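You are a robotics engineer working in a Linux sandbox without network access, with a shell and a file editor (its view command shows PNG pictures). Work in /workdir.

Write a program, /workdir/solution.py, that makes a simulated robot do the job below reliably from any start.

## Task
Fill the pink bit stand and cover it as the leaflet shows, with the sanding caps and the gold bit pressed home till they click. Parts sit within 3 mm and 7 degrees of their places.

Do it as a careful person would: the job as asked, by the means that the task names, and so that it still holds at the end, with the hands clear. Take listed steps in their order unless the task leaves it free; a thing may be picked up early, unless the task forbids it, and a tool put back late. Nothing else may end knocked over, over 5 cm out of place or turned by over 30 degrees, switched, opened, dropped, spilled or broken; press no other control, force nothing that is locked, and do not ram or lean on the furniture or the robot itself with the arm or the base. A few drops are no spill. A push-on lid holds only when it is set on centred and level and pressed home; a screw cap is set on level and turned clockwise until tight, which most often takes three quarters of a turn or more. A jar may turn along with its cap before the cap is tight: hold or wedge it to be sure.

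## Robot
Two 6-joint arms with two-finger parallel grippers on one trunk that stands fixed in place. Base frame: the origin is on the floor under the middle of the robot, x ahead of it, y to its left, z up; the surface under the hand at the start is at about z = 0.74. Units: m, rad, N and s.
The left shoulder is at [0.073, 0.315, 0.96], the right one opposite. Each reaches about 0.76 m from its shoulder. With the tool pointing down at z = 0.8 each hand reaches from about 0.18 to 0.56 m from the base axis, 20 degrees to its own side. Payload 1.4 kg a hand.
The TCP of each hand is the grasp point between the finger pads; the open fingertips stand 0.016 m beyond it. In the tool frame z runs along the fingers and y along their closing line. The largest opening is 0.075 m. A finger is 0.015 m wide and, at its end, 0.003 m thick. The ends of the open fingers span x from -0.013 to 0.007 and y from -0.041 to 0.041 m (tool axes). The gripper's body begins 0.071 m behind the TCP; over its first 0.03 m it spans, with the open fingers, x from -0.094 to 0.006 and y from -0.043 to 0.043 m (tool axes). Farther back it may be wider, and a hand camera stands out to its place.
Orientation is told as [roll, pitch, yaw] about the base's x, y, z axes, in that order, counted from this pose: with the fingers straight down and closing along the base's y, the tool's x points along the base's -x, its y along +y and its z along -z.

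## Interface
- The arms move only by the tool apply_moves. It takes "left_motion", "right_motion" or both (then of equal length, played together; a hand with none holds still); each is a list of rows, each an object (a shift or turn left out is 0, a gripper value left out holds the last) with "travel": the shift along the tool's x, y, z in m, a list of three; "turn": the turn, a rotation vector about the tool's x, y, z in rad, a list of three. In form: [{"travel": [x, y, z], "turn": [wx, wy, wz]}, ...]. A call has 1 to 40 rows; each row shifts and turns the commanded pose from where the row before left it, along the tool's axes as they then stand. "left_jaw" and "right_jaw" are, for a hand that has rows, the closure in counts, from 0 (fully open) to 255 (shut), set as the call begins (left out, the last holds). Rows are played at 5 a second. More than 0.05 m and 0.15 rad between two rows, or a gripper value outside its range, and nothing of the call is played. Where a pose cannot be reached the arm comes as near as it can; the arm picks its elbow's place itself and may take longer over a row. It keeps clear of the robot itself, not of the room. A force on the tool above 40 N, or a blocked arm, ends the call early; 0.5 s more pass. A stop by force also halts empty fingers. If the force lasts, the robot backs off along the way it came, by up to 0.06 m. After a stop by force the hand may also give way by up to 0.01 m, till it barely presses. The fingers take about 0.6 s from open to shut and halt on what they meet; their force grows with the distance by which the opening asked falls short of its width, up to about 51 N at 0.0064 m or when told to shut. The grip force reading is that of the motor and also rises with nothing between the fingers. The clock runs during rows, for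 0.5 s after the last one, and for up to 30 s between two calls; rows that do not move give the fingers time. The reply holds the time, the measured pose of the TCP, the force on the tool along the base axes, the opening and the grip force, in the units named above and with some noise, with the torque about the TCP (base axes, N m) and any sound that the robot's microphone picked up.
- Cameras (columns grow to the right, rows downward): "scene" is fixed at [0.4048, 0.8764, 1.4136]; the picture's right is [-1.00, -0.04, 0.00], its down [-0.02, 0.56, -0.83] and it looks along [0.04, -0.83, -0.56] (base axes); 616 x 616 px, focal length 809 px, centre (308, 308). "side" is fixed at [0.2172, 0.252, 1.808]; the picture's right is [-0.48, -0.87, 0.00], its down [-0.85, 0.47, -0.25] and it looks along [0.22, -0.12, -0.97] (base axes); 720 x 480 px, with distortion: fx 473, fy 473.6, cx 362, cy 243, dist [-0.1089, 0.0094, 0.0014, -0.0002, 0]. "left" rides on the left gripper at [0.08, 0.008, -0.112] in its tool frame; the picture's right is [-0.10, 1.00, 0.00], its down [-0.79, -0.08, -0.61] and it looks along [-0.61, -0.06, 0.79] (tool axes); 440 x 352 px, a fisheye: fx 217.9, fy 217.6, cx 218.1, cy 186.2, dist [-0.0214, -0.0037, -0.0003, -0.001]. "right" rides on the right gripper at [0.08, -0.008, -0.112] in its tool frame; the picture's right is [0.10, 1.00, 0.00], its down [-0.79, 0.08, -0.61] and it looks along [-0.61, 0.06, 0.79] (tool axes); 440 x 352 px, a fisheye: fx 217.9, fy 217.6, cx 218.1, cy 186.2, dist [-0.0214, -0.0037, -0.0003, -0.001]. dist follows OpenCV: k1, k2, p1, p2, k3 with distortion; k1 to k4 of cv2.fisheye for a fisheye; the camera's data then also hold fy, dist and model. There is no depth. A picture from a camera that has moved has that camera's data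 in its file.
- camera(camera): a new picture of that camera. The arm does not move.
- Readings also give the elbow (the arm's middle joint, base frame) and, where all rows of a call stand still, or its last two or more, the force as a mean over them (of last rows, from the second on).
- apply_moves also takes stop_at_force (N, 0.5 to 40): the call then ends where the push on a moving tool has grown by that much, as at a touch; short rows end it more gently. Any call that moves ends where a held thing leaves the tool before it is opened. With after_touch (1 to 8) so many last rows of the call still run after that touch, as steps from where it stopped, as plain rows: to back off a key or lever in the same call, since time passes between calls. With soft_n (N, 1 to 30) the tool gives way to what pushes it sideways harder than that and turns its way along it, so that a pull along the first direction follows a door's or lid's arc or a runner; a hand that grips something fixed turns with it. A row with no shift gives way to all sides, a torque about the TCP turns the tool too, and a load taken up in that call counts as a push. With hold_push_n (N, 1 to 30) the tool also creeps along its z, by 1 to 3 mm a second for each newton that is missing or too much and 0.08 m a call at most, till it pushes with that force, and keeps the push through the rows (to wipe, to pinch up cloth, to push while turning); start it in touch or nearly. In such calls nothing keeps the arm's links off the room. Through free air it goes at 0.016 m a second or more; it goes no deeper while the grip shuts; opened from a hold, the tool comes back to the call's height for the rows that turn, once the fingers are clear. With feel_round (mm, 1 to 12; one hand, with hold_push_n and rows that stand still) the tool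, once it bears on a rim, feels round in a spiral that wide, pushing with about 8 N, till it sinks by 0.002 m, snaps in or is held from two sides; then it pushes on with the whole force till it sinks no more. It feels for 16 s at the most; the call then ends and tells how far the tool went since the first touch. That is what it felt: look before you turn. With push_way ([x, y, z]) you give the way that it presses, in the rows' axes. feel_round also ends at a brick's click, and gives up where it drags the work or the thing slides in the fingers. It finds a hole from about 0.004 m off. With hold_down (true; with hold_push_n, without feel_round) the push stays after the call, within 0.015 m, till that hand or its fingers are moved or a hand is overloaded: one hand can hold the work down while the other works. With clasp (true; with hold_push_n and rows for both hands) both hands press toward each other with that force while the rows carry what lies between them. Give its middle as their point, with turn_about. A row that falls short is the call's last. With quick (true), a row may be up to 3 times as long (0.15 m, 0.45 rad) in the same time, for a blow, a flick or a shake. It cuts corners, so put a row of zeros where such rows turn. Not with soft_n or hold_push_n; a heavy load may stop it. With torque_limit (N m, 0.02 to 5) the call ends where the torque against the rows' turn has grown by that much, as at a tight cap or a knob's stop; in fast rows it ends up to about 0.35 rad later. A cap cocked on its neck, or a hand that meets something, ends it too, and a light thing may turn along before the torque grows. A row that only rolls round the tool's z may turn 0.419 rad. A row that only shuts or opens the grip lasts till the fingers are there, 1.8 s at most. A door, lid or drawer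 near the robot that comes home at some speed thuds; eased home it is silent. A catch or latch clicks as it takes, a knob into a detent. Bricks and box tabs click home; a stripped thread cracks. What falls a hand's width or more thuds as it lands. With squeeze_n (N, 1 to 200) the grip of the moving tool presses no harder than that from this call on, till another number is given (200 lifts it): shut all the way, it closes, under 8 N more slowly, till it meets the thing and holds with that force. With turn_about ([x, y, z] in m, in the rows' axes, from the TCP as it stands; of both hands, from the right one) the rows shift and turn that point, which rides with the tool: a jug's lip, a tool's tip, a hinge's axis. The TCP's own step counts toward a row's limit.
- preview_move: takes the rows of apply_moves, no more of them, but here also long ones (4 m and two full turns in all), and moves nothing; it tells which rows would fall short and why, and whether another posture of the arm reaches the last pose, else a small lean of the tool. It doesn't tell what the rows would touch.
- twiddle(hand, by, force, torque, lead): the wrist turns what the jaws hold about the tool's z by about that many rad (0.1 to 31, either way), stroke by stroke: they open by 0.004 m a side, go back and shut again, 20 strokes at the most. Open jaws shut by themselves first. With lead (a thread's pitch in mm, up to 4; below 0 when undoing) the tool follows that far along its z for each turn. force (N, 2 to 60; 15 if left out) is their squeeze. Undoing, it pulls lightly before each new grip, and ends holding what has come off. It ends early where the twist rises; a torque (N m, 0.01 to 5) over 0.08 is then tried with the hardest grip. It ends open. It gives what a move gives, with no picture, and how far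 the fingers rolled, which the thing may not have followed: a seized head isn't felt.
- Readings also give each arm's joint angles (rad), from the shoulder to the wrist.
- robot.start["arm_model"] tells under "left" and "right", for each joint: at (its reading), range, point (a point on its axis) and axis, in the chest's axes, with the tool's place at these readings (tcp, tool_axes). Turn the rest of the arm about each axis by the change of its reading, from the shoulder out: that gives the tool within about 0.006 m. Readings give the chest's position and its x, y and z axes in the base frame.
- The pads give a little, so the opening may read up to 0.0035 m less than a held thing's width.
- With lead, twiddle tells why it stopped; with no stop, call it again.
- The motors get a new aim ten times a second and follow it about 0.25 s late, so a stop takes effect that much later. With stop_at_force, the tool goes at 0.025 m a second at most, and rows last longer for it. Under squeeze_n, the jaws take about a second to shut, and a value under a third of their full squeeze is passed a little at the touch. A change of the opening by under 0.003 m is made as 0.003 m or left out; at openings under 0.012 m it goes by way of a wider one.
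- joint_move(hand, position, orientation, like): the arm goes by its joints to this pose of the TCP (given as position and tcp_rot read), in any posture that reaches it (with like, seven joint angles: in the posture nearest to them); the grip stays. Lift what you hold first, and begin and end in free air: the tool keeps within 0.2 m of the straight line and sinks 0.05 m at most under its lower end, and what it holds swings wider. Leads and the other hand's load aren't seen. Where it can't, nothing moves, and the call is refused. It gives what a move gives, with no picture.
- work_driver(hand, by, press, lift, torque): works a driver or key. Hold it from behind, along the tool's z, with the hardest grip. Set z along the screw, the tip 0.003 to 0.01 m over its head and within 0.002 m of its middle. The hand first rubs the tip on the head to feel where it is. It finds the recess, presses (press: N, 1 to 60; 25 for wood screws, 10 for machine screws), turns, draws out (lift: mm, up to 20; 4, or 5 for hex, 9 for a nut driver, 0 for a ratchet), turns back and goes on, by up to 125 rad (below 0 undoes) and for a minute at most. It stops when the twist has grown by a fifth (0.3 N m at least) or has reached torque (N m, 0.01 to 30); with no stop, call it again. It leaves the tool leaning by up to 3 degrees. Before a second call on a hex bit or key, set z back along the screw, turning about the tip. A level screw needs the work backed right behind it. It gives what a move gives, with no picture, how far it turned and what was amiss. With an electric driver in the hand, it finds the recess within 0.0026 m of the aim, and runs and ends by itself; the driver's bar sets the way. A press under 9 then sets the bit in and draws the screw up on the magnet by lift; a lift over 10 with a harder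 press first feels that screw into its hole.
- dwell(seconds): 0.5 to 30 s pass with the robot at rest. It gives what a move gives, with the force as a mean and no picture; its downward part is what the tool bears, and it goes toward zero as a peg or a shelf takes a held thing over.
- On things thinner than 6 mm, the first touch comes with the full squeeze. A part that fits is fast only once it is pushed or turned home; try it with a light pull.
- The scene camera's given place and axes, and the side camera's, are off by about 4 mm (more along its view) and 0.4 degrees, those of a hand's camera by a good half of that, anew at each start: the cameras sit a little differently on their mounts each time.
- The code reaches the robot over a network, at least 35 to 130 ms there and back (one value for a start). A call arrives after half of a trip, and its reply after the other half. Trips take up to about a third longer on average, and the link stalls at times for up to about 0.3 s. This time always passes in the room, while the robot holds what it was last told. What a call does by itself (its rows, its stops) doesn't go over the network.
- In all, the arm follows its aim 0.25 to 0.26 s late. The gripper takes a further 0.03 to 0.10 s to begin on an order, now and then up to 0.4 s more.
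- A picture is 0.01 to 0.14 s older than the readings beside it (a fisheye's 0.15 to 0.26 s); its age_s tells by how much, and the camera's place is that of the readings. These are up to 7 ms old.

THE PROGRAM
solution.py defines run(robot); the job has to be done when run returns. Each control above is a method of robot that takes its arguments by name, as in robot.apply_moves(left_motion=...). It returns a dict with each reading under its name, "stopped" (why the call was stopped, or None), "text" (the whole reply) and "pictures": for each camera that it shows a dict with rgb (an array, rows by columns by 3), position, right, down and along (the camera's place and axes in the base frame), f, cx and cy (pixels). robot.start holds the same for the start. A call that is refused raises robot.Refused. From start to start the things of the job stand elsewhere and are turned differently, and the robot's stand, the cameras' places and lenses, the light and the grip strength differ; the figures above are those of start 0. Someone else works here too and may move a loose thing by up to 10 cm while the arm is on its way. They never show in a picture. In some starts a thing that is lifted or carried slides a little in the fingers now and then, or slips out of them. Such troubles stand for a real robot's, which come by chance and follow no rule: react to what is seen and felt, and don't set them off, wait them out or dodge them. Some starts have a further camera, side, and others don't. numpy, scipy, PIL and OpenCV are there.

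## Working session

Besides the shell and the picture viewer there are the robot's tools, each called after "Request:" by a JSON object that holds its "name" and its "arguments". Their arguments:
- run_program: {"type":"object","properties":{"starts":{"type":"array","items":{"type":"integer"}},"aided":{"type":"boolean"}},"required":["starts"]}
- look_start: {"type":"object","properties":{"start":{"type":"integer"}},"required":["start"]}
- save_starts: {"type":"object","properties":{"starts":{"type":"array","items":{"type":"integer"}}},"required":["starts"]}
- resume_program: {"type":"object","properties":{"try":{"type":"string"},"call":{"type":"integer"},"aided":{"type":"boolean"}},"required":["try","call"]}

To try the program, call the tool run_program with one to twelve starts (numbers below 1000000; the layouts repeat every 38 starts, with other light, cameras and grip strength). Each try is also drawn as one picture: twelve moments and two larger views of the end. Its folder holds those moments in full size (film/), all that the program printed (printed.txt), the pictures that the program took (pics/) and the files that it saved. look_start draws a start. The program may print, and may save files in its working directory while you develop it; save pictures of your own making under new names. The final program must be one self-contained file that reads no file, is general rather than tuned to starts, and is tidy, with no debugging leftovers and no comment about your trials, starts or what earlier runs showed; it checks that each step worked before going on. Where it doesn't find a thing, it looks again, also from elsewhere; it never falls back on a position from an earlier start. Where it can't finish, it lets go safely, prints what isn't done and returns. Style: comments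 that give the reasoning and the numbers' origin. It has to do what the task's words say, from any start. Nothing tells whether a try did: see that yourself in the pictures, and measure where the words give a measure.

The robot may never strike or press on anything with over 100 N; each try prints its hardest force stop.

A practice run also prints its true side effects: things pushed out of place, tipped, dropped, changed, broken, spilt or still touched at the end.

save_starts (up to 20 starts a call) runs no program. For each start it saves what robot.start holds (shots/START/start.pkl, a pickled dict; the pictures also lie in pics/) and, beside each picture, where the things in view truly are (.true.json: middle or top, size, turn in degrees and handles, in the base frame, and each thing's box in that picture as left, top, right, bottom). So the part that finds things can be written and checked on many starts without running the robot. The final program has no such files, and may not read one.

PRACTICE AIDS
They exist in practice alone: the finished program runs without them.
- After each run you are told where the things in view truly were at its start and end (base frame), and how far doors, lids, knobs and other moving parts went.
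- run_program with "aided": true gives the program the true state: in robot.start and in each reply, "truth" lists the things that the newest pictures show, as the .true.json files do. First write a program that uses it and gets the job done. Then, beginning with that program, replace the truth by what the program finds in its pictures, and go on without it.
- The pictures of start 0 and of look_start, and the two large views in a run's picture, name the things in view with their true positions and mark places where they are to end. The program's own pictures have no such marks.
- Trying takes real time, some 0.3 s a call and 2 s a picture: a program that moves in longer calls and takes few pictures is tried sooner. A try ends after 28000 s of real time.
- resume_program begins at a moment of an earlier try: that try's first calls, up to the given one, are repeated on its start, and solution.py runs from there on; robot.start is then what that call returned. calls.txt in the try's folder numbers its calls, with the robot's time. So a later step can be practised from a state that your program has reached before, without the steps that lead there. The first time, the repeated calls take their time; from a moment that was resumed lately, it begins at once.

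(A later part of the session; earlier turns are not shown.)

```bash
cd /workdir/src; cat j_scene.py
```

```text
from i_gauge import *


# ---------------------------------------------------------------- what is where

LANDMARK_BOXES = {"tray": TRAY_BOXES, "stand": STAND_BOXES + [CUP_BOX], "plate": [PLATE_BOX, HOLDER_BOX],
                  "cover": [COVER_BOX, KNOB_BOX]}
# The leaflet leans back at the table's far side. Until things are found, all the middle is kept off.
FAR_SIDE = Box((0, -0.7, -0.1), (0.3, 0.7, 0.4), None, frame(rot(EY * 25 * DEG), (0.66, 0, TABLE)))
UNSEEN = {"tray": Box((0.3, -0.1, 0), (0.8, 0.6, 0.80)), "stand": Box((0.3, -0.4, 0), (0.8, 0.3, 0.80)),
          "plate": Box((0.45, -0.5, 0), (0.8, -0.05, 0.855)), "cover": Box((0.3, -0.55, 0), (0.8, -0.05, 0.83))}
FAIR_FIT = 0.3                     # true parts score some 0.6 to 1, shadows and prints less


def best_pose(part, patches, seed, starts):
    """Fit a part from a wide search and from some likely poses; then try it the other way round."""
    tries = [Fit(part, patches, centre, axis, 1.5 * MM, 0.2) for centre, axis in starts]
    if seed is not None:
        tries.append(Fit(part, patches, seed, UP, 3 * MM, 2))
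    best = max(tries, key=lambda fit: fit.score)
    flipped = Fit(part, patches, best.centre, -best.axis, 1.5 * MM, 0.25)
    return max(best, flipped, key=lambda fit: fit.score)


def find_parts(views, boxes, parts, low, high, taken, ghosts):
    """Poses for parts of one colour between two corners, as {part: fit}. taken are balls that other
    parts fill; ghosts are places where the fingers found nothing."""
    colour = parts[0].colour
    seeds = [p.centre for p in parts if p.centre is not None]
    peaks = colour_peaks(views, boxes, colour, low, high, 9 if colour == "mandrel" else len(parts) + 2)
    for score, peak in peaks:
        if score > 0.3 * peaks[0][0] and all(norm(peak - seed) > 7 * MM for seed in seeds):
            seeds.append(peak)
    places = []
    for seed in seeds:
        patches, fits = Patches(views, seed, colour, boxes, taken), {}
        for part in sorted(parts, key=lambda p: "medium" not in p.name):
            # Standing on end is so narrow a niche that a wide search may pass it by.
            starts = [(seed, UP)] + [(f.centre, f.axis) for f in fits.values()][:1]
            starts += [(p.centre, p.axis) for p in parts if p.centre is seed]
            fits[part] = fit = best_pose(part, patches, seed if part.is_cap or not fits else None, starts)
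            fit.merit -= 0.12 * sum(norm(fit.centre - ghost) < 8 * MM for ghost in ghosts)
            if fit.merit < FAIR_FIT - 0.12:
                break
        places.append(fits)
    kept = []
    for fits in sorted(places, key=lambda fits: -max(f.merit for f in fits.values())):
        best = max(fits.values(), key=lambda f: f.merit)
        if best.merit > FAIR_FIT and np.all(norm(taken[:, :3] - best.centre) > taken[:, 3] + 2 * MM):
            kept.append(fits)
            taken = np.r_[taken, [np.r_[best.centre, 6 * MM]]]
    merit = np.array([[fits[p].merit if p in fits else 0 for fits in kept] for p in parts]).reshape(len(parts), -1)
    merit[merit < FAIR_FIT - 0.05] = 0
    return {parts[i]: kept[j][parts[i]] for i, j in zip(*linear_sum_assignment(-merit)) if merit[i, j] > 0}


def find_collet(views, guess, reach):
    """The handpiece's top, a bright ring round a dark hole: (their contrast, its middle)."""
    for step, half in ((0.7 * MM, reach), (0.2 * MM, 0.8 * MM)):
        steps = np.arange(-half, half + step / 2, step)
        cells = guess + np.stack(np.meshgrid(steps, steps, steps[np.abs(steps) < 3 * MM]), -1).reshape(-1, 1, 3)
        score = np.zeros(len(cells))
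        for view in views:
            uv = view.project(cells + np.r_[0.7 * MM * circle(4), 3.7 * MM * circle(12)])
            light = np.log(view.read(uv).mean(-1) + 20)
            score += (np.sort(light[:, 4:])[:, :8].mean(1) - light[:, :4].mean(1)) * view.shows(uv).all(1)
        guess = cells[score.argmax(), 0]
    return score.max() / max(len(views), 1), guess


CLOSE, WIDE = (0.15, 0.18, 0.22), (0.25, 0.29, 0.33)       # distances to look from
SPOTS = grid([0.3, 0.45, 0.6], np.arange(-0.45, 0.5, 0.18), TABLE + 0.01).reshape(-1, 3)     # views that span the table
USUAL = {"tray": (0.48, 0.2), "stand": (0.47, 0), "plate": (0.54, -0.28), "cover": (0.48, -0.3)}   # where to look first
HAZE = Box((0.33, -0.7, 0), (0.9, 0.7, TABLE + 0.025))     # a hand that only looks stays over whatever may lie there


class Scene:
    """What is known of the things on the table, and the looking that keeps it true."""

    def __init__(self, rig):
        self.rig, self.tracker, self.parts = rig, rig.tracker, make_parts()
        self.seats = {}                    # for each part that is in its place, its frame in the stand's
        self.loads = dict.fromkeys(HANDS, NO_LOAD)
        self.ghosts = []
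        self.surveyed = False

    def boxes(self, *but):
        return [box.at(self.tracker.body(name)) for name in self.tracker.anchor if name not in but
                for box in LANDMARK_BOXES[name]]

    def balls(self, *but):
        return np.concatenate([NO_LOAD] + [p.balls() for p in self.parts.values()
                                           if p.centre is not None and p not in but])

    def fixed(self, *but):
        boxes = self.boxes(*but)
        unseen = [box for name, box in UNSEEN.items() if name not in self.tracker.anchor or
                  name == "tray" and not self.surveyed]
        return Room(boxes + unseen + [FAR_SIDE], map(box_balls, boxes))

    def loose(self, *but):
        return Room([], [self.balls(*but)])

    def room(self, *but):
        return Room(self.fixed(*but).boxes, [self.balls(*but)])

    def stow(self, hand):
        if gap(self.rig.pose(hand), PARKED[hand])[0] > 0.04:
            self.rig.travel(hand, PARKED[hand], self.room(), self.loads[hand])

    def look(self, hand, marks=("tray", "stand")):
        covers = [ball_cloud(p.balls()) for p in self.parts.values() if p.centre is not None]
        covers += [carry(self.rig.pose(h), ball_cloud(load)) for h, load in self.loads.items() if 0 < len(load) < 20]
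        view = self.rig.look(hand, marks, covers)
        for name, seat in self.seats.items():
            self.parts[name].put(self.tracker.body("stand") @ seat)
        if "plate" in view.marks and self.parts["handpiece"].last is None and "handpiece" not in self.seats:
            self.parts["handpiece"].put(self.tracker.body("plate") @ frame(None, HOLDER))
        DEV.view(view, self)  #DEV
        return view

    def scan(self, target, count, distances=CLOSE, marks=("tray", "stand"), hand=None, steep=52 * DEG, jaw=0.004):
        """Pictures of a point from some clear, near and unlike places."""
        rig = self.rig
        hand = hand or ("left" if target[1] > 0 else "right")
        if not len(self.loads[OTHER[hand]]):
            self.stow(OTHER[hand])
        room = self.room()
        room.boxes.append(HAZE)
        poses, sight = rig.viewpoints(hand, target, room, distances)
        if not len(poses):
            poses, sight = rig.viewpoints(hand, target, room, WIDE)
        if not len(poses):
            return []
        lines = target - sight[:, None] * np.geomspace(0.08, 0.6, 10)[:, None]
        hidden = np.any(self.room("cover").near(target, 0.2).distance(lines) < MM, 1)
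        way, postures = unit(sight), rig.arms[hand].angles(poses)
        worth = (-1.2 * np.log(norm(sight)) - 0.7 * hidden - 0.7 * np.abs(np.arcsin(-way[:, 2]) - steep)
                 + 0.15 * RANDOM.random(len(poses)))
        views, novelty = [], np.ones(len(poses))
        for _ in range(count):
            i = np.argmax(worth + 1.3 * novelty - 0.08 * np.abs(postures - rig.q[hand]).max(1))
            rig.travel(hand, poses[i], room, jaw=jaw)
            views.append(self.look(hand, marks))
            novelty = np.minimum(novelty, angle(way, way[i]))
        return views

    def spots(self, near):
        return SPOTS[np.argsort(norm(SPOTS[:, :2] - near[:2]))]

    def find_landmark(self, name, hand=None, **options):
        """Two pictures of a landmark from afar, at first where it was or usually is, then anywhere."""
        first = self.tracker.body(name)[:3, 3] if name in self.tracker.anchor else np.r_[USUAL[name], TABLE]
        marks = [m for m in LANDMARKS if m == name or m in ("tray", "stand") and m in self.tracker.anchor]
        for spot in [first, first, *self.spots(first)]:
            views = self.scan(spot, 2, WIDE, marks, hand if spot is first else None, 60 * DEG, **options)
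            if any(name in view.marks for view in views):
                return views
        raise Setback("the " + name + " is not to be seen")

    def survey(self):
        """Find everything. The first pictures are taken with open jaws, which place the cameras."""
        for hand in HANDS:
            self.stow(hand)
        views = self.find_landmark("tray", "left", jaw=WIDE_OPEN) + self.find_landmark("stand", "left", jaw=WIDE_OPEN)
        for name in ("stand", "plate", "cover"):
            self.find_landmark(name, "right", jaw=WIDE_OPEN)
        tray = self.tracker.body("tray")[:3, 3] + UP * 0.015
        views += self.scan(tray, 6, (0.18, 0.2, 0.23), hand="left")
        self.update([view for view in views if "tray" in view.marks], tray, 0.19)
        self.surveyed = True

    def update(self, views, centre, reach, wanted=None):
        """Take in what some views show within reach of a point. The rings have the bits' colours."""
        views = [view.without([carry(self.tracker.body("stand"), hole + 0.009 * circle(12))
                               for hole in HOLES.values()], 0) for view in views]
        boxes = self.boxes("cover")
        low, high = np.r_[centre[:2] - reach, TABLE + 3 * MM], np.r_[centre[:2] + reach, TABLE + 0.06]
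        for colour in COLOURS[BACKGROUNDS:]:
            group = [p for p in self.parts.values() if p.colour == colour and p.name not in self.seats
                     and (p.centre is None or norm((p.centre - centre)[:2]) < reach - 0.01)]
            doubtful = [p for p in group if p.centre is None or p is wanted or not self.unmoved(p, views, boxes)]
            if doubtful:
                found = find_parts(views, boxes, group, low, high, self.balls(*group), self.ghosts)
                for part in group:
                    if part in found:
                        part.centre, part.axis = found[part].centre, found[part].axis
                        part.axis = UP if part.axis[2] > np.cos(14 * DEG) else part.axis
                        part.come_to_rest(boxes)
                        DEV.fit(part, found[part], self)  #DEV
                    elif part.centre is not None:
                        DEV.log("lost", part.name)  #DEV
                        part.lose(part.centre)

    def unmoved(self, part, views, boxes):
        fit = Fit(part, Patches(views, part.centre, part.colour, boxes, NO_LOAD), part.centre, part.axis, MM, 0.05)
        return fit.visible < 0.4 or fit.merit > FAIR_FIT + 0.1 and norm(fit.centre - part.centre) < 2.5 * MM

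    def locate(self, part):
        """Look afresh at a part and its neighbours; search the table if it is not where it was."""
        near = next(p for p in (part.centre, part.last, self.tracker.body("tray")[:3, 3]) if p is not None)
        for spot in [near, near, *self.spots(near)]:
            if part.centre is None:
                self.update(self.scan(spot, 4 if spot is near else 3, (0.2, 0.23, 0.26)), spot, 0.15)
            if part.centre is not None:
                self.update(self.scan(part.centre, 3), part.centre, 0.06, part)
            if part.centre is not None:
                return
        raise Setback("the " + part.name + " is not to be found")

    def locate_collet(self, top, reach):
        """The middle of the handpiece's top, from steep views."""
        marks = ("stand",) if "handpiece" in self.seats else ("tray", "stand", "plate")
        for _ in range(2):
            contrast, found = find_collet(self.scan(top, 3, CLOSE, marks, "right", 75 * DEG), top, reach)
            DEV.log("collet", round(contrast, 2), (found - top) / MM)  #DEV
            if contrast > 0.2:
                return found
        raise Setback("the handpiece's top is not to be seen")

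    def recheck(self, part, hand):
        """From over a part, just before the hand goes down: by how much it lies off, as this hand sees it."""
        view = self.look(hand)
        if part.colour not in PALETTE:
            return np.zeros(3)
        patches = Patches([view], part.centre, part.colour, self.boxes("cover"), NO_LOAD)
        if not patches.views:
            return np.zeros(3)
        steps = np.arange(-4, 4.1, 0.4) * MM
        shifts = grid(steps, steps, 0).reshape(-1, 3)
        head, _, visible = patches.judge(part, part.centre + shifts, np.tile(part.axis, (len(shifts), 1)))
        quality = head / (visible + 0.05) + 0.3
        i = np.argmax(quality - (norm(shifts) / (10 * MM)) ** 2)
        DEV.log("recheck", round(quality[i], 2), round(visible[i] / patches.weight[0], 2), shifts[i] / MM, view.marks)  #DEV
        if visible[i] < 0.6 * patches.weight[0]:
            return np.zeros(3)
        if quality[i] < 0.12:
            raise Setback("the " + part.name + " is no longer where it was")
        return 0.7 * shifts[i] * (quality[i] > FAIR_FIT)

    def seat_error(self, part, seat, views):
        """How far a part is from a seat in the stand (its frame there), or None if it is not about."""
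        goal = self.tracker.body("stand") @ seat
        centre, boxes = carry(goal, UP * part.middle), self.boxes("cover")
        patches = Patches(views, centre, part.colour, boxes, NO_LOAD)
        fit = max((Fit(part, patches, centre + UP * h, UP, 1.2 * MM, 0.06) for h in (0, 5 * MM)), key=lambda f: f.score)
        DEV.log("seat", part.name, round(fit.merit, 2), round(fit.quality, 2), round(fit.visible, 2), (fit.centre - centre) / MM, round(angle(fit.axis, UP) / DEG))  #DEV
        if fit.quality > FAIR_FIT and norm((fit.centre - centre)[:2]) < 4 * MM and fit.axis[2] > 0.9:
            return fit.centre - centre
```

```bash
cd /workdir/src; cat k_job.py
```

```text
from j_scene import *


# ---------------------------------------------------------------- the job

SIZES = ("small", "medium", "large")
STEPS = [("orange", "blue", "green"), ("yellow", "pink", "white"), tuple(size + " mandrel" for size in SIZES),
         tuple(size + " cap" for size in SIZES), ("purple", "red"), ("cover",), ("handpiece",), ("gold",)]
ATTEMPTS = 9                       # for each thing; laying it out to take it anew uses one up
PINCH = np.array([0, 0, 0.012])    # the point of the tool that has to be exact in a grasp
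COVER_SEAT = UP * STAND_BOXES[0].high[2]
CUP_FLOOR = np.array([*CUP[:2], STAND_BOXES[0].high[2]])


class Socket:
    """A place in the stand's frame for a part's foot. The foot meets it at the mouth, is surely in from
    one depth on, is let go at another and comes to rest at a third. play scales the search for it."""

    def __init__(self, mouth, sure, let_go, rest, play=MM):
        self.mouth, self.sure, self.let_go, self.play = mouth, sure, let_go, play
        self.seat = frame(None, mouth - UP * rest)


class Job:
    def __init__(self, robot):
        self.rig = Rig(robot)
        self.scene = Scene(self.rig)
        self.tracker, self.parts = self.rig.tracker, self.scene.parts
        self.done = set()
        self.tried = {name: [] for step in STEPS for name in step}      # grasps, so that the next differs
        self.bias = dict.fromkeys(HANDS, np.array([-0.5 * MM, 0]))       # where holes have turned out to be
        self.collet = None                 # the handpiece's top, in the stand's frame
        self.part = self.grip = None       # what is held, and how

    def stand(self):
        return self.tracker.body("stand")

    def socket(self, part):
        """The holes have a cone from 1 mm over the block's top to 1 mm under it. A cap comes to rest on
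        its mandrel's collar, and the mandrel tapers for its top 4 mm."""
        if part.name in HOLES:
            return Socket(HOLES[part.name] + UP * MM, 5.5 * MM, 11 * MM, HOLE_DEPTH + MM)
        if part.is_cap:
            mandrel = self.parts[part.name.replace("cap", "mandrel")]
            shaft = mandrel.length - mandrel.profile[0, 0]
            top = HOLES[mandrel.name] + UP * (mandrel.length - HOLE_DEPTH)
            return Socket(top, 6 * MM, min(shaft - 2.5 * MM, 12 * MM), shaft, 1.3 * MM)
        if part.name == "handpiece":
            depth = CUP[2] - CUP_FLOOR[2]
            return Socket(CUP, 8 * MM, depth - MM, depth, 1.6 * MM)
        return Socket(self.collet, 5.5 * MM, 10 * MM, 16 * MM)

    def goal(self, part):
        """The part's frame when it is let go, and the loose things to keep clear of then."""
        socket = self.socket(part)
        below = self.parts.get(part.name.replace("cap", "mandrel"))
        return self.stand() @ frame(None, socket.mouth - UP * socket.let_go), self.scene.loose(part, below)

    def onward(self, part):
        goal, loose = self.goal(part)
        return {hand: goal_risks(self.rig.arms[hand], part, goal, self.scene.fixed(), loose) for hand in HANDS}

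    # ------------------------------------------------------------ taking and laying down

    def plan(self, part, onward=None, ignored=()):
        fixed, loose = self.scene.fixed(), self.scene.loose(*ignored)
        hands = [hand for hand in HANDS if norm(part.centre - SHOULDER[hand]) < 0.8]
        return min([Plan()] + [best_grasp(self.rig.arms[hand], hand, part, onward and onward[hand], fixed, loose,
                                          self.tried[part.name]) for hand in hands], key=lambda plan: plan.risk)

    def choose(self, part):
        """The least risky next move: take the part to its goal, lay it out, or lay out one that is in
        its way. Returns the part to take, the grasp, and whether it is for the goal."""
        direct = self.plan(part, self.onward(part))
        options = [(direct.risk, part, direct, True)]
        if direct.risk > 0.17:
            aside = self.plan(part)
            options.append((aside.risk + 0.1, part, aside, False))
        for other in self.parts.values():
            if (min(o[0] for o in options) > 0.3 and other is not part and other.centre is not None
                    and other.name not in self.scene.seats and norm(other.centre - part.centre) < 0.05):
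                first = self.plan(other)
                options.append((first.risk + self.plan(part, None, [other]).risk + 0.1, other, first, False))
        DEV.log("options", [(round(o[0], 2), o[1].name, o[3]) for o in options])  #DEV
        risk, *choice = min(options, key=lambda option: option[0])
        if risk > 1:
            raise Setback("no way to take the " + part.name)
        return choice

    def hold(self, part, grip):
        self.part, self.grip = part, grip
        self.scene.loads[grip.hand] = part.balls(grip.held)

    def drop(self):
        """The hand no longer has its load; it will be looked for from under the fingers on."""
        hand = self.grip.hand
        if self.part and self.part.centre is None:
            self.part.lose(np.r_[self.rig.pose(hand)[:2, 3], TABLE + 0.01])
        self.scene.loads[hand], self.part, self.grip = NO_LOAD, None, None

    def descend(self, hand, origin, goal):
        """Come down on a place from over it; the last stretch is short, so that it is straight."""
        for height, tries in ((0.012, 3), (0, 2)):
            self.rig.bring(hand, origin, goal + UP * height)
            self.rig.settle(hand, origin, goal + UP * height, tries=tries)

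    def take(self, part, plan):
        rig, scene, hand, height = self.rig, self.scene, plan.hand, way_down(part)[-1]
        DEV.plan("take", part, plan)  #DEV
        scene.stow(OTHER[hand])
        rig.travel(hand, shifted(plan.pose, UP * height), scene.room(), jaw=plan.opening)
        shift = scene.recheck(part, hand)
        self.tried[part.name].append(plan.pose)
        self.descend(hand, PINCH, carry(plan.pose, PINCH) + shift)
        DEV.log("miss", (carry(plan.pose, PINCH) + shift - carry(rig.pose(hand), PINCH)) / MM, "push", rig.push(hand))  #DEV
        DEV.snap(hand, "down", scene)  #DEV
        rig.play(hand, [], hold=6, jaw=0, squeeze_n=25 if part.is_cap else 200)
        width = rig.opening(hand)
        DEV.log("width", width / MM, "planned", round(plan.width / MM, 1))  #DEV
        if not 1.2 * MM < width < plan.width + 5 * MM:
            scene.ghosts += [part.centre] * (width < 2 * MM)
            rig.jaws(hand, plan.opening)
            raise Setback("the fingers did not close on the " + part.name)
        way = part.axis if part.is_bit and part.axis[2] > 0.8 else UP         # out of its hole
        part.lose(part.centre)
        self.hold(part, plan)
        rig.move(hand, way * 0.5 * height, 0.01)
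        rig.rise(hand, 0.6 * height)
        self.still_held()

    def still_held(self):
        if self.rig.opening(self.grip.hand) < 1.2 * MM:
            raise Setback("it slipped out of the fingers")

    def lay_out(self):
        """Put the held part on the bare end of the table, pointing the way that suits its goal."""
        rig, scene, part, grip = self.rig, self.scene, self.part, self.grip
        later = {hand: risks[SLANTS.searchsorted(54 * DEG)] for hand, risks in self.onward(part).items()}
        plan, lying = best_lay(rig.arms, grip, part, later, scene.fixed(), scene.loose())
        DEV.plan("lay", part, plan)  #DEV
        if lying is None:
            raise Setback("nowhere to lay the " + part.name)
        scene.stow(OTHER[grip.hand])
        rig.travel(grip.hand, shifted(plan.pose, UP * 0.035), scene.room(), scene.loads[grip.hand])
        scene.look(grip.hand)
        self.descend(grip.hand, PINCH, carry(plan.pose, PINCH))
        rig.jaws(grip.hand, max(plan.opening, rig.opening(grip.hand) + LET_GO))
        part.put(lying)
        self.tried[part.name].clear()
        self.drop()
        rig.rise(grip.hand, 0.045)

    def measure(self):
        """Show the held part to the other hand. It may turn out to be another size than it was taken for."""
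        rig, scene, grip, hand = self.rig, self.scene, self.grip, self.grip.hand
        showing, looking = gauge_poses(rig.arms, hand)
        rig.travel(hand, showing, scene.room(), scene.loads[hand])
        width = rig.opening(hand) + MM
        kin = [p for p in self.parts.values() if p.colour == self.part.colour and p.name not in self.scene.seats]
        kin = [p for p in kin if np.abs(2 * p.radii - width).min() < 1.5 * MM] or [self.part]
        for aside in (0, 0.012, -0.012):
            rig.travel(OTHER[hand], shifted(looking, EX * aside), scene.room(), jaw=0.004)
            view = side_view(rig.picture(OTHER[hand]), rig.pose(hand), width)
            fits = [(*gauge(view, part, grip.held), part) for part in kin if view]
            share, held, part = max(fits, key=lambda f: f[0] + 0.05 * (f[2] is self.part), default=(0, None, None))
            DEV.gauge(view, fits, grip, width)  #DEV
            if share > 0.55:
                break
        scene.stow(OTHER[hand])
        if share <= 0.55:
            raise Setback("how the " + self.part.name + " is held is not to be seen")
        if part is not self.part:
            self.part.centre, self.part.axis = part.centre, part.axis
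            part.lose(None)
        grip.held, grip.width = held, width
        self.hold(part, grip)

    # ------------------------------------------------------------ putting in

    def sink(self, hand, origin, level, depths):
        """Lower a point of the tool to depths under a level, stage by stage, until it is stopped: it then
        lags behind the command, by about a millimetre for 2.5 N. Returns the depth reached and the lag."""
        rig = self.rig
        free, asked = rig.push(hand), level - carry(rig.pose(hand), origin)[2]
        for depth in depths:
            rig.move(hand, -UP * (depth - asked), 0.004)
            asked, reached = depth, level - carry(rig.pose(hand), origin)[2]
            if asked - reached > (1.3 * MM if rig.push(hand) > free + 4.5 else 4 * MM):
                break
        return reached, asked - reached

    def thread(self, socket, pokes=12):
        """Feel for a hole with the held part's foot. Each poke that is stopped speaks against the ground
        it touched, and the next goes where the hole is then likeliest."""
        rig, hand, foot = self.rig, self.grip.hand, self.grip.held[:3, 3]
        ahead = unit((rig.pose(hand)[:3, 2] - rig.pose(hand)[:3, 0]) * (1, 1, 0))
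        axes = np.array([ahead, cross(UP, ahead)])
        steps = np.arange(-5, 5.1, 0.25)
        spots = grid(steps, steps, 0)[..., :2]
        chance = np.exp(-np.sum((spots / (1.1, 0.9)) ** 2, -1) / 2) + 0.04 * np.exp(-np.sum(spots ** 2, -1) / 12)
        spots = self.bias[hand] + spots * socket.play
        depths = np.r_[3 * MM, socket.sure, np.linspace(socket.sure, socket.let_go, 3)[1:]]
        for poke in range(pokes):
            if poke % 4 == 0:
                self.scene.look(hand, ("stand",))
            mouth = carry(self.stand(), socket.mouth)
            spot = spots.reshape(-1, 2)[ndimage.gaussian_filter(chance, 2).argmax()]
            rig.bring(hand, foot, mouth + spot @ axes + UP * 3.5 * MM)
            rig.settle(hand, foot, mouth + spot @ axes + UP * 2.5 * MM, 0.5 * socket.play, 3)
            start = axes @ (carry(rig.pose(hand), foot) - mouth)
            depth, lag = self.sink(hand, foot, mouth[2], depths)
            end = axes @ (carry(rig.pose(hand), foot) - mouth)
            DEV.log("poke", spot / MM, start / MM, end / MM, "depth", round(depth / MM, 1), "lag", round(lag / MM, 1), "push", rig.push(hand), DEV.truth(self.part, self, carry(rig.pose(hand), foot)))  #DEV
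            self.still_held()
            if depth > socket.sure:
                self.bias[hand] = self.bias[hand] + 0.3 * (end - self.bias[hand]) * (MM / socket.play) ** 2
                return
            for touched in (start, end):
                chance *= 1 - 0.7 * np.exp(-np.sum(((spots - touched) / (0.65 * socket.play)) ** 2, -1) / 2)
            rig.move(hand, UP * (depth + lag + 7 * MM))
        raise Setback("the " + self.part.name + " did not go in")

    def press(self, hand, origin, most):
        """Push straight down until something clicks or the force is reached; then ease off. The soft arm
        would slide outward under the load, so each step also takes back the drift."""
        rig = self.rig
        clicks, before, spot = rig.clicks, rig.aim[hand], carry(rig.pose(hand), origin)
        for _ in range(30):
            drift = (carry(rig.pose(hand), origin) - spot) * (1, 1, 0)
            if rig.clicks > clicks or rig.push(hand) > most or norm(drift) > 6 * MM:
                break
            rig.move(hand, -0.9 * drift - UP * 1.8 * MM)
            DEV.log("  press", (carry(rig.pose(hand), origin) - spot) / MM, rig.push(hand), rig.clicks - clicks)  #DEV
        return rig.clicks > clicks, before

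    def thumb(self, hand, top, most):
        """Press on a point with the shut fingertips, as upright as the arm can hold them there."""
        rig, scene = self.rig, self.scene
        azimuth, tilt = (a.ravel() for a in np.meshgrid(bearing(hand, top) + np.arange(-90, 91, 15) * DEG, SLANTS))
        poses = placed(tool_axes(azimuth, tilt), top, THUMB)
        under = Room([], [scene.balls()[norm((scene.balls()[:, :3] - top)[:, :2]) > 6 * MM]])
        risks = pose_risks(rig.arms[hand], poses, 0, scene.fixed(), under, (0, 0.02)) + 0.15 * tilt ** 2
        rig.travel(hand, shifted(poses[risks.argmin()], UP * 0.02), scene.room(), jaw=0)
        before = self.stand()
        scene.look(hand, ("stand",))
        top = carry(self.stand() @ inverse(before), top)
        rig.bring(hand, THUMB, top + UP * 4 * MM)
        rig.settle(hand, THUMB, top + UP * 2.5 * MM)
        clicked, eased = self.press(hand, THUMB, most)
        rig.follow(hand, rig.straight(hand, rig.pose(hand), shifted(rig.pose(hand), eased[:3, 3] - rig.aim[hand][:3, 3])), 0.01)
        rig.rise(hand, 0.03)
        return clicked

    def put_in(self):
        rig, scene, part, grip, hand = self.rig, self.scene, self.part, self.grip, self.grip.hand
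        socket, (goal, loose) = self.socket(part), self.goal(part)
        poses, risks = goal_plan(rig.arms[hand], goal, grip.held, grip.width, scene.fixed(), loose, way_down(part))
        DEV.log("goal risk", risks.min().round(2), "slant", round(slant_of(grip.held) / DEG))  #DEV
        if risks.min() > 0.4:
            raise Setback("the " + part.name + " cannot be put in as it is held")
        over = shifted(poses[risks.argmin()], UP * (socket.let_go + 0.012))
        rig.travel(hand, over, scene.room(), scene.loads[hand])
        clicks = rig.clicks
        self.thread(socket)
        if part.name == "gold" and rig.clicks == clicks:
            self.press(hand, grip.held[:3, 3], 30)
        rig.jaws(hand, grip.width + LET_GO)
        part.put(self.stand() @ socket.seat)
        self.drop()
        rig.rise(hand, way_down(part)[-1])
        return rig.clicks > clicks

    def confirm(self, part, hand, clicked):
        """See that a part sits in its place, and press it home if it has to click or is stuck high."""
        scene, seat = self.scene, self.socket(part).seat
        if part.name == "handpiece":
            scene.seats[part.name] = seat
            return self.find_top()
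        clicks = part.is_cap or part.name == "gold"
        for most in (22, 34, 34, 0):
            error = scene.seat_error(part, seat, scene.scan(part.centre, 2, CLOSE, ("stand",), hand, 45 * DEG))
            if error is None:
                raise Setback("the " + part.name + " is not in its place")
            if clicked or not clicks and error[2] < 2.5 * MM:
                scene.seats[part.name] = seat
                return
            if most:
                top = carry(self.stand() @ seat, UP * part.length) + error * (0.5, 0.5, 1)
                clicked = self.thumb(hand, top, most if clicks else 8)
        raise Setback("the " + part.name + " does not go home")

    def find_top(self):
        """The handpiece has some play in its cup, so its collet has to be looked for."""
        top = carry(self.stand(), CUP_FLOOR + UP * self.parts["handpiece"].length)
        self.collet = carry(inverse(self.stand()), self.scene.locate_collet(top, 6 * MM))

    def install(self, part):
        """One attempt to get a part into its place."""
        if part.name == "handpiece":
            part.centre = self.scene.locate_collet(part.point(part.length), 6 * MM) - UP * (part.length - part.middle)
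        else:
            self.scene.locate(part)
        part, plan, for_goal = self.choose(part)
        self.take(part, plan)
        if not for_goal:
            return self.lay_out()
        for again in (True, False):
            self.measure()
            part = self.part
            try:
                clicked = self.put_in()
                break
            except Setback as setback:             # it may have moved in the fingers
                if not again or not self.grip:
                    raise
                DEV.log("again:", setback)  #DEV
                self.still_held()
                self.rig.rise(plan.hand, way_down(part)[-1])
        self.confirm(part, plan.hand, clicked)
        self.done.add(part.name)

    # ------------------------------------------------------------ the cover

    def take_cover(self):
        """Take it by the knob, in a way that also suits one of its two like turns on the stand."""
        rig, scene = self.rig, self.scene
        scene.find_landmark("cover")
        scene.scan(carry(self.tracker.body("cover"), UP * 0.04), 2, (0.2, 0.23), list(LANDMARKS))
        cover, lifts = self.tracker.body("cover"), (0, 0.01, 0.03, 0.12)
        DEV.cover("found", self)  #DEV
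        azimuth, tilt, height = (a.ravel() for a in np.meshgrid(SPINS, SLANTS, np.arange(66, 73, 1.5) * MM))
        held = inverse_all(placed(tool_axes(azimuth, tilt), height[:, None] * UP, (0.001, 0, 0.01)))
        own = Room([COVER_BOX]).clearance(inverse_all(held), 0.04)
        keep = (own > 1.5 * MM) & (own < 3.2 * MM)
        held, poses, fixed = held[keep], cover @ inverse_all(held[keep]), scene.fixed("cover")
        options = []
        for hand in HANDS:
            first = pose_risks(rig.arms[hand], poses, 0.04, fixed, scene.loose(), lifts) + 0.1 * tilt[keep] ** 2
            for turn in (0, np.pi):
                seat = frame(rot(UP * turn), COVER_SEAT)
                goals = self.stand() @ seat @ inverse_all(held)
                risks = first + pose_risks(rig.arms[hand], goals, 0.03, fixed, scene.loose(), (0, 0.08))
                risks += 0.02 * norm(rig.arms[hand].angles(goals, 1) - rig.arms[hand].angles(poses, 1))
                i = risks.argmin()
                options.append((Plan(risks[i], hand, poses[i], 0.04, held[i], 0.018), seat))
        plan, seat = min(options, key=lambda option: option[0].risk)
        DEV.log("cover plan", plan.hand, round(plan.risk, 2), plan.pose[:3, 2].round(2).tolist(), "y in cover", plan.held[1, :3].round(2).tolist())  #DEV
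        if plan.risk > 1:
            raise Setback("no way to take the cover")
        scene.stow(OTHER[plan.hand])
        rig.travel(plan.hand, shifted(plan.pose, UP * 0.04), scene.room(), jaw=plan.opening)
        if "cover" not in scene.look(plan.hand, list(LANDMARKS)).marks or gap(cover, self.tracker.body("cover"))[0] > 0.01:
            raise Setback("the cover is no longer where it was")
        DEV.cover("hover", self)  #DEV
        self.descend(plan.hand, PINCH, carry(self.tracker.body("cover") @ inverse(plan.held), PINCH))
        rig.play(plan.hand, [], hold=6, jaw=0, squeeze_n=200)
        DEV.log("width", rig.opening(plan.hand) / MM)  #DEV
        if abs(rig.opening(plan.hand) - 0.017) > 3 * MM:
            rig.jaws(plan.hand, plan.opening)
            raise Setback("the fingers did not close on the cover's knob")
        self.grip = plan
        rims = np.concatenate([box_balls(Box(COVER_BOX.low, (*COVER_BOX.high[:2], z)), 0.012) for z in (0, 0.059)])
        scene.loads[plan.hand] = np.c_[carry(plan.held, rims[:, :3]), rims[:, 3]]
        return seat

    def watch_cover(self, both):
        """Measure how the cover is held and where it is, in the same pictures as the stand."""
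        grip, hand = self.grip, self.grip.hand
        self.tracker.place("cover", self.rig.pose(hand) @ grip.held, IN_HAND)
        views = [self.scene.look(hand, ("stand", "cover"))]
        if both:
            middle = carry(self.tracker.body("cover"), UP * 0.02)
            views += self.scene.scan(middle, 1, (0.2, 0.23, 0.26), ("stand", "cover"), OTHER[hand], 45 * DEG)
        DEV.cover("watch " + str([v.marks for v in views]), self)  #DEV
        grip.held = inverse(self.rig.pose(hand)) @ self.tracker.body("cover")

    def cover_error(self, seat):
        """How far the cover's lower corners are from their places, at the most: (sideways, up)."""
        corners = COVER_BOX.corners()[::2]
        off = carry(self.tracker.body("cover"), corners) - carry(self.stand() @ seat, corners)
        return norm(off[:, :2]).max(), off[:, 2].max()

    def put_cover(self):
        rig, scene = self.rig, self.scene
        seat = self.take_cover()
        grip, hand, drop = self.grip, self.grip.hand, STAND_TOP - COVER_SEAT[2]
        rig.move(hand, UP * 0.02, 0.008)
        rig.rise(hand, 0.1)
        self.watch_cover(False)

        def over(height):
            return shifted(self.stand() @ seat, UP * height) @ inverse(grip.held)

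        rig.travel(hand, over(0.07), scene.room("cover"), scene.loads[hand])
        for attempt in range(6):
            for height, both in ((0.06, False), (drop + 5 * MM, True))[attempt > 0:]:
                self.watch_cover(False)
                rig.align(hand, over(height), grip.held[:3, 3])
                self.watch_cover(both)
            rig.align(hand, over(drop + 2.5 * MM), grip.held[:3, 3])
            depth, lag = self.sink(hand, grip.held[:3, 3], TABLE + STAND_TOP, np.array([3, 6, 9, 13]) * MM)
            self.still_held()
            self.watch_cover(True)
            DEV.log("cover depth", depth / MM, lag / MM, np.array(self.cover_error(seat)) / MM)  #DEV
            if self.cover_error(seat)[1] < 4 * MM:
                break
            rig.move(hand, UP * (depth + lag + 6 * MM))
        rig.jaws(hand, grip.opening)
        self.drop()
        rig.rise(hand, 0.04)
        self.tracker.place("cover", self.tracker.body("cover"), IN_HAND)
        views = scene.scan(carry(self.stand(), UP * 0.03), 3, (0.2, 0.23), ("stand", "cover"), hand)
        DEV.cover("end " + str([v.marks for v in views]) + str(np.array(self.cover_error(seat)) / MM), self)  #DEV
        if max(self.cover_error(seat)) > 3.5 * MM or not any("cover" in view.marks for view in views):
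            raise Setback("the cover does not sit")
        self.done.add("cover")

    # ------------------------------------------------------------ the whole

    def free_hands(self):
        """Get clear after a setback: lay down what is still held, and raise the hands."""
        rig = self.rig
        if self.grip and rig.opening(self.grip.hand) < 1.2 * MM:
            self.drop()
        for hand in HANDS:
            if rig.pose(hand)[2, 3] < TABLE + 0.1:
                rig.rise(hand, 0.04)
        if self.part:
            self.lay_out()

    def work(self):
        self.scene.survey()
        for step in STEPS:
            spent = dict.fromkeys(step, 0)
            while todo := [name for name in step if name not in self.done and spent[name] < ATTEMPTS]:
                name = min(todo, key=lambda name: spent[name] // 2 + self.hardship(name))
                spent[name] += 1
                DEV.log("=====", name, spent[name], "t", self.rig.reply["time_s"])  #DEV
                try:
                    self.put_cover() if name == "cover" else self.install(self.parts[name])
                except Setback as setback:
                    print("Setback:", setback)
                    DEV.log("!!!!! SETBACK", setback)  #DEV
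                    self.free_hands()

    def hardship(self, name):
        """Upright parts go first, and those not yet found last: taking one away may bare another."""
        part = self.parts.get(name)
        return 1 if part is None or part.centre is None else 0.5 * (part.axis[2] < 0.8)


def run(robot):
    job = Job(robot)
    DEV.job = job  #DEV
    job.work()
    for hand in HANDS:
        job.scene.stow(hand)
    missing = [name for step in STEPS for name in step if name not in job.done]
    print("Not done: " + ", ".join(missing) if missing else "All is in its place.")
```

```bash
cd /workdir; cat devkit.py build.py exp_d.py exp_c.py tscene.py
```

```text
"""dev only: logging object DEV, given the solution's globals"""
import os,pickle,time,copy,traceback,numpy as np,cv2
np.set_printoptions(precision=1,suppress=True,linewidth=200)
def key(n): return n.replace(' polisher','').replace(' brush bit','').replace(' felt bit','').replace('sanding ','').replace('drill ','').replace('clear dust ','').replace('bit ','')
class Spy:
    def __init__(s,robot,D): s.r=robot; s.D=D; s.Refused=robot.Refused; s.start=robot.start; s.n=0; s.note(robot.start)
    def note(s,r):
        for t in r.get('truth',[]): s.D.T[key(t['name'])]=t; s.D.Tn[key(t['name'])]=s.n
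        odd=[l for l in r.get('text','').splitlines() if l.startswith(('heard','stopped'))]
        if 'out of reach' in r.get('text',''): s.D.log('   <<<',[l[:400] for l in r['text'].splitlines() if 'reach' in l])
        if odd or r.get('stopped'): s.D.log('   <<',s.n,odd,r.get('stopped'))
        return r
    def camera(s,camera): s.n+=1; return s.note(s.r.camera(camera=camera))
    def apply_moves(s,**k): s.n+=1; return s.note(s.r.apply_moves(**k))
    def dwell(s,**k): s.n+=1; return s.note(s.r.dwell(**k))
class Dev:
    def __init__(s,G):
        s.G=G; s.f=open('log.txt','a'); s.T={}; s.Tn={}; s.k=0; s.X=None; s.job=None; os.makedirs('views',exist_ok=True)
        s.start=int(os.getcwd().split('start')[-1]) if 'start' in os.getcwd() else -1
    def wrap(s,robot): s.spy=Spy(robot,s); s.T0=dict(s.T); return s.spy
    def log(s,*a):
        a=[round(float(x),2) if isinstance(x,(float,np.floating)) else x for x in a]
        print(*a,file=s.f,flush=True)
    def save(s,v,tag,**extra):
        rig=s.job.rig; d=dict(v.__dict__); d.pop('rgb'); d['shared']={}; d['raw']=cv2.imencode('.png',v.raw)[1]; d['free']=cv2.imencode('.png',v.free)[1]
        d.update(gain=rig.gain[v.camera].copy(),poses={h:rig.pose(h) for h in rig.q},openings={h:rig.opening(h) for h in rig.q},bodies={n:rig.tracker.body(n) for n in rig.tracker.anchor},
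                 tag=tag,truth=dict(s.T),X=s.world(),call=s.spy.n,parts={n:(p.centre,p.axis) for n,p in s.job.parts.items()},**extra)
        s.k+=1; pickle.dump(d,open(f'views/{s.k:03d}.pkl','wb')); s.log(f'  [v{s.k} {tag} {v.camera[0]} {"".join(m[0] for m in v.marks)} call {s.spy.n}]')
    def view(s,v,scene): s.save(v,'look')
    def snap(s,hand,tag,scene): s.save(s.job.rig.picture(hand),tag)
    def world(s):
        G=s.G; T=s.job.tracker
        if 'stand' in s.T and 'stand' in T.anchor and (s.X is None or s.k<16):
            st=s.T['stand']; S=T.body('stand')
            c=[G['flat_frame'](*st['centre'][:2],st['yaw']*G['DEG']+k*np.pi)@G['frame'](None,(-0.0243,0,0)) for k in (0,1)]
            St=min(c,key=lambda M:G['gap'](M,S)[1]); s.X=G['flat_frame'](S[0,3],S[1,3],np.arctan2(S[1,0],S[0,0]))@G['inverse'](St)
        return s.X
    def true(s,name):
        if name not in s.T or s.world() is None: return None
        t=s.T[name]; y=np.radians(t['yaw']+90); tl=np.radians(t['tilt'])
        return s.G['carry'](s.X,t['centre']),s.X[:3,:3]@np.array([np.cos(y)*np.sin(tl),np.sin(y)*np.sin(tl),np.cos(tl)]),t
    def fit(s,part,fit,scene):
        t=s.true(part.name); e=''
        if t: e=f'err {(part.point(part.length/2)-t[0])*1000} tilt {t[2]["tilt"]}'
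        s.log('  fit',part.name,f'm{fit.merit:.2f}',(part.centre*1000).round().astype(int).tolist(),part.axis.round(2).tolist(),e)
    def plan(s,tag,part,p):
        if p.pose is None: return s.log(tag,part.name,'none')
        s.log(tag,part.name,p.hand,f'risk {p.risk:.2f} slant {s.G["slant_of"](p.held)*57.3:.0f} w {p.width*1000:.1f} open {p.opening*1000:.0f} z',p.pose[:3,2].round(2).tolist(),'foot',p.held[:3,3]*1000,'h',s.G['height_of_hand'](p.pose[None],p.opening)*1000)
    def gauge(s,view,fits,grip,width):
        if view is None: return s.log('  gauge: no fingers')
        s.save(view,'gauge',expected=grip.held,width=width,fits=[(a,M,p.name) for a,M,p in fits])
        for a,M,p in fits: s.log('  gauge',p.name,round(a,2),'foot shift',(M[:3,3]-grip.held[:3,3])*1000,'swing',round((s.G['slant_of'](M)-s.G['slant_of'](grip.held))*57.3))
    def truth(s,part,job,foot): return ''
    def cover(s,tag,job):
        t=s.true('cover'); C=job.tracker.body('cover'); e=''
        if t: e=f'err {(s.G["carry"](C,(0,0,0.0375))-t[0])*1000} yaw {(np.degrees(np.arctan2(C[1,0],C[0,0])-np.arctan2(s.X[1,0],s.X[0,0]))-t[2]["yaw"]+90)%180-90:.1f} tilt {np.degrees(s.G["angle"](C[:3,2],(0,0,1))):.1f}/{t[2]["tilt"]}'
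        s.log('  cover',tag,(C[:3,3]*1000).round(1).tolist(),e)
import sys,glob,re
mode=sys.argv[1]; text=''
for f in sorted(glob.glob('/workdir/src/[a-z]_*.py')):
    t=open(f).read(); t=re.sub(r'^from [a-z]_\w+ import \*\n','',t,flags=re.M); text+=t
text=re.sub(r'\n{4,}','\n\n\n',text)
if mode=='final':
    text=''.join(l for l in text.splitlines(True) if '#DEV' not in l); assert 'DEV' not in text
else:
    text+='''

import sys; sys.path.insert(0,'/workdir')
import devkit,traceback,time
DEV=devkit.Dev(globals())
_run=run
def run(robot):
    t0=time.process_time()
    try: _run(DEV.wrap(robot))
    except SystemExit: pass
    except Exception: DEV.log(traceback.format_exc()); print(traceback.format_exc()[-200:])
    print('t',round(DEV.job.rig.reply['time_s']),'cpu',round(time.process_time()-t0),'calls',DEV.spy.n,'views',DEV.k)
'''+''.join(a+'\n' for a in sys.argv[2:])
open('/workdir/solution.py','w').write(text); compile(text,'s','exec'); print(len(text.splitlines()),'lines')
def work(self):
    rig,scene=self.rig,self.scene
    scene.survey()
    name={0:'orange',2:'green',13:'purple',14:'white',3:'orange',5:'purple',28:'blue',6:'yellow',35:'blue',26:'large mandrel'}[DEV.start%38]
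    part=self.parts[name]; hand='left'; arm=rig.arms[hand]; tray=self.tracker.body('tray')
    def state(tag):
        rig.robot.camera(camera='scene'); rig.robot.camera(camera='left'); T=DEV.T
        DEV.log(tag,'t',rig.reply['time_s'],'F',rig.reply[hand+'_contact_force'],[(np.round((np.array(T[n]['centre'])-DEV.T1[n]['centre'])*1000).astype(int).tolist(),T[n]['tilt'],T[n]['yaw']) for n in (name,'small mandrel')])
    rig.robot.camera(camera='scene'); DEV.T1=dict(DEV.T); state('start')
    pin=best_pin(arm,hand,tray,part,scene.fixed(),scene.loose())
    rig.travel(hand,shifted(pin.pose,UP*0.04),scene.room(),jaw=0); scene.look(hand); state('over')
    self.descend(hand,THUMB,carry(pin.pose,THUMB)); state('near'); rig.move(hand,-UP*0.01); state('touch'); rig.rise(hand,0.05)
    for k in range(8): rig.play(hand,[],hold=35); state('wait')
    c,ax,_=DEV.true(name); part.centre=c+ax*(part.middle-part.length/2); part.axis=ax
    f=carry(inverse(tray),part.point(0.01)); d=(TRAY_HOLES-f)[:,:2]; d=d[norm(d).argmin()]
    way=np.r_[np.sign(d),0] if abs(abs(d[0])-abs(d[1]))<0.004 else (EX*np.sign(-f[0]) if abs(d[1])>abs(d[0]) else EY*np.sign(-f[1]))
    way=tray[:3,:3]@unit(way); DEV.log('to hole',d/MM,'way',way)
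    az,tl=[a.ravel() for a in np.meshgrid(SPINS,SLANTS)]
    top=part.point(part.length-0.007)-way*0.016
    P=placed(tool_axes(az,tl),top,THUMB); r=pose_risks(arm,P,0,scene.fixed(),scene.loose(),(0,0.02,0.04))+0.1*tl**2+0.05*(1-np.abs(P[:,:3,1]@way))
    P2=P.copy(); P2[:,:3,3]+=way*0.03; r+=pose_risks(arm,P2,0,scene.fixed(),scene.loose(part))
    M=P[r.argmin()]; DEV.log('push risk',r.min(),M[:3,1],M[:3,2])
    rig.travel(hand,shifted(M,UP*0.04),scene.room(),jaw=0); scene.look(hand); self.descend(hand,THUMB,top); state('beside')
    for k in range(1,12): rig.bring(hand,THUMB,top+way*(0.005+0.003*k)-UP*0.0008*k); state('push')
    rig.rise(hand,0.04); state('end')
    raise SystemExit
Job.work=work
def deep_grasp(arm,hand,part,fx,loose):
    def poses_of(g): return part.frame()@spin(2,g[:,1])@inverse_all(held_frames(g[:,0],0*g[:,0],0.034+0*g[:,0],g[:,2],g[:,3]))
    def risks(g):
        P=poses_of(g); H=inverse_all(P)@part.frame(); m=within_pad(carry_all(H,np.outer([0.027,0.034],UP))).min(1)
        return sum(pose_risks(arm,part.frame()@spin(2,a)@inverse(part.frame())@P,0.022,fx,loose,(0,0.01,0.03)) for a in (-0.2,0,0.2))/2+0.05*g[:,0]**2+10*np.maximum(0.009-m,0)
    low,high=np.array([-0.6,-4,-0.012,-0.008]),np.array([0.6,4,0,0.008]); g=RANDOM.uniform(low,high,(1500,4)); g=g[hopeful(arm,poses_of(g))]
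    r,g=breed(risks,g,low,high,np.array([0.15,0.2,0.002,0.002])); P=poses_of(g)[0]
    return Plan(r,hand,P,0.022,inverse(P)@part.frame(),0.012)
def work(self):
    rig,scene=self.rig,self.scene
    scene.survey()
    name={0:'orange',2:'green',13:'purple',14:'white',3:'orange',5:'purple',28:'blue',6:'yellow',35:'blue'}[DEV.start%38]
    part=self.parts[name]; scene.locate(part)
    fixed,loose=scene.fixed(),scene.loose(); hand,other='left','right'
    pin=best_pin(rig.arms[other],other,self.tracker.body('tray'),part,fixed,loose); hr=hand_room(rig.arms[other],pin.pose)
    fx=Room(fixed.boxes+hr.boxes,[fixed.balls,hr.balls])
    # deep upright grips
    plan=deep_grasp(rig.arms[hand],hand,part,fx,loose); held=plan.held
    DEV.plan('take',part,plan); DEV.log('pin',pin.risk,(carry(pin.pose,THUMB)-part.centre)/MM,pin.pose[:3,2],'closing in tray',(inverse(self.tracker.body('tray'))@plan.pose)[:3,1])
    scene.stow(hand); rig.travel(other,shifted(pin.pose,UP*0.04),scene.room(),jaw=0); scene.look(other)
    self.descend(other,THUMB,carry(pin.pose,THUMB))
    spot=carry(rig.pose(other),THUMB); K=[]
    def note(h):
        q=rig.q[h]; arm=rig.arms[h]; J=Arm(h).jacobian(q,arm.read_pose(q)[:3,3])
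        K.append((h,arm.read_angles(rig.aim[h])-q,J.T@np.r_[rig.reply[h+'_contact_force'],rig.reply[h+'_torque']]))
    rig.travel(hand, shifted(plan.pose, UP * 0.034), scene.room(), jaw=plan.opening)
    shift=scene.recheck(part,hand)
    self.descend(hand,PINCH,carry(plan.pose,PINCH)+shift)
    for k in range(14):
        drift=(carry(rig.pose(other),THUMB)-spot)*(1,1,0); rig.move(other,-0.9*drift-UP*0.005); note(other)
        if rig.push(other)>13: break
    rig.play(hand, [], hold=6, jaw=0, squeeze_n=200)
    z0=rig.pose(hand)[2,3]
    def state(tag):
        rig.robot.camera(camera='scene'); note(hand); note(other)
        T=DEV.T; import pickle; pickle.dump(K,open('K.pkl','wb'))
        DEV.log(tag,'t',rig.reply['time_s'],'dz',(rig.pose(hand)[2,3]-z0)/MM,'F',rig.reply[hand+'_contact_force'],'pin',rig.push(other),'open',rig.opening(hand)/MM,[(np.round((np.array(T[n]['centre'])-DEV.T1[n]['centre'])*1000).astype(int).tolist(),T[n]['tilt'],T[n]['yaw']) for n in (name,'small mandrel')])
    rig.robot.camera(camera='scene'); DEV.T1=dict(DEV.T)
    state('grasped')
    def wig(axis,amp,n,per):
        q=rig.q[hand]; arm=rig.arms[hand]; M=rig.pose(hand); piv=carry(M@held,UP*0.010); off=arm.read_angles(rig.aim[hand])-q
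        a=np.concatenate([np.sin(np.arange(1,per+1)/per*2*np.pi)*amp]*n); axis=M[:3,:3]@axis
        rig.play(hand,[arm.angles(frame(None,piv)@frame(rot(axis*x))@frame(None,-piv)@M)+off for x in a],hold=1)
    def pull():
        for k in range(5):
            if rig.push(hand)<-6: break
            rig.move(hand,UP*0.003,0.004)
            if rig.pose(hand)[2,3]-z0>0.03: state('out'); raise SystemExit
    try:
        pull(); state('lift')
        for k in range(2): rig.play(hand,[],hold=15); state('dwell'); pull()
        for k in range(4): wig(UP,0.2,5,8); state('twist'); pull()
        for k in range(4): wig(EX,0.15,5,8); state('rock x'); pull()
        for k in range(4): wig(EY,0.15,5,8); state('rock y'); pull()
    except Setback as s: DEV.log('SETBACK',s); state('end')
    raise SystemExit
Job.work=work
"""truth scenes from shots"""
import json,glob,sys,time; sys.path.insert(0,'/workdir/src')
from j_scene import *
from devkit import key
def tscene(s):
    T={}
    for f in glob.glob(f'/workdir/shots/{s}/pics/*.true.json'):
        for t in json.load(open(f))['things']: T[key(t['name'])]=t
    sm=T['small mandrel']; R=flat_frame(*sm['centre'][:2],(sm['yaw']+90)*DEG)@frame(None,(-0.032,0.016,0))
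    st=T['stand']; S=flat_frame(*st['centre'][:2],st['yaw']*DEG)@frame(None,(-0.0243,0,0))
    c=T['cover']; C=flat_frame(*c['centre'][:2],c['yaw']*DEG); H=T['handpiece']; P=flat_frame(*H['centre'][:2],(H['yaw']+90)*DEG)@frame(None,-HOLDER*(1,1,0))
    parts=make_parts()
    for n,p in parts.items():
        t=T.get(n)
        if t is None: continue
        y=(t['yaw']+90)*DEG; tl=t['tilt']*DEG; p.axis=np.array([np.cos(y)*np.sin(tl),np.sin(y)*np.sin(tl),np.cos(tl)]); p.centre=np.array(t['centre'])+p.axis*(p.middle-p.length/2)
    parts['gold'].put(R@frame(None,(0,-0.048,0.006)))
    bodies=dict(tray=R,stand=S,cover=C,plate=P)
    boxes=[b.at(M) for n,M in bodies.items() for b in LANDMARK_BOXES[n]]
    return parts,bodies,Room(boxes+[FAR_SIDE],map(box_balls,boxes)),Room([],[p.balls() for p in parts.values() if p.centre is not None])
```

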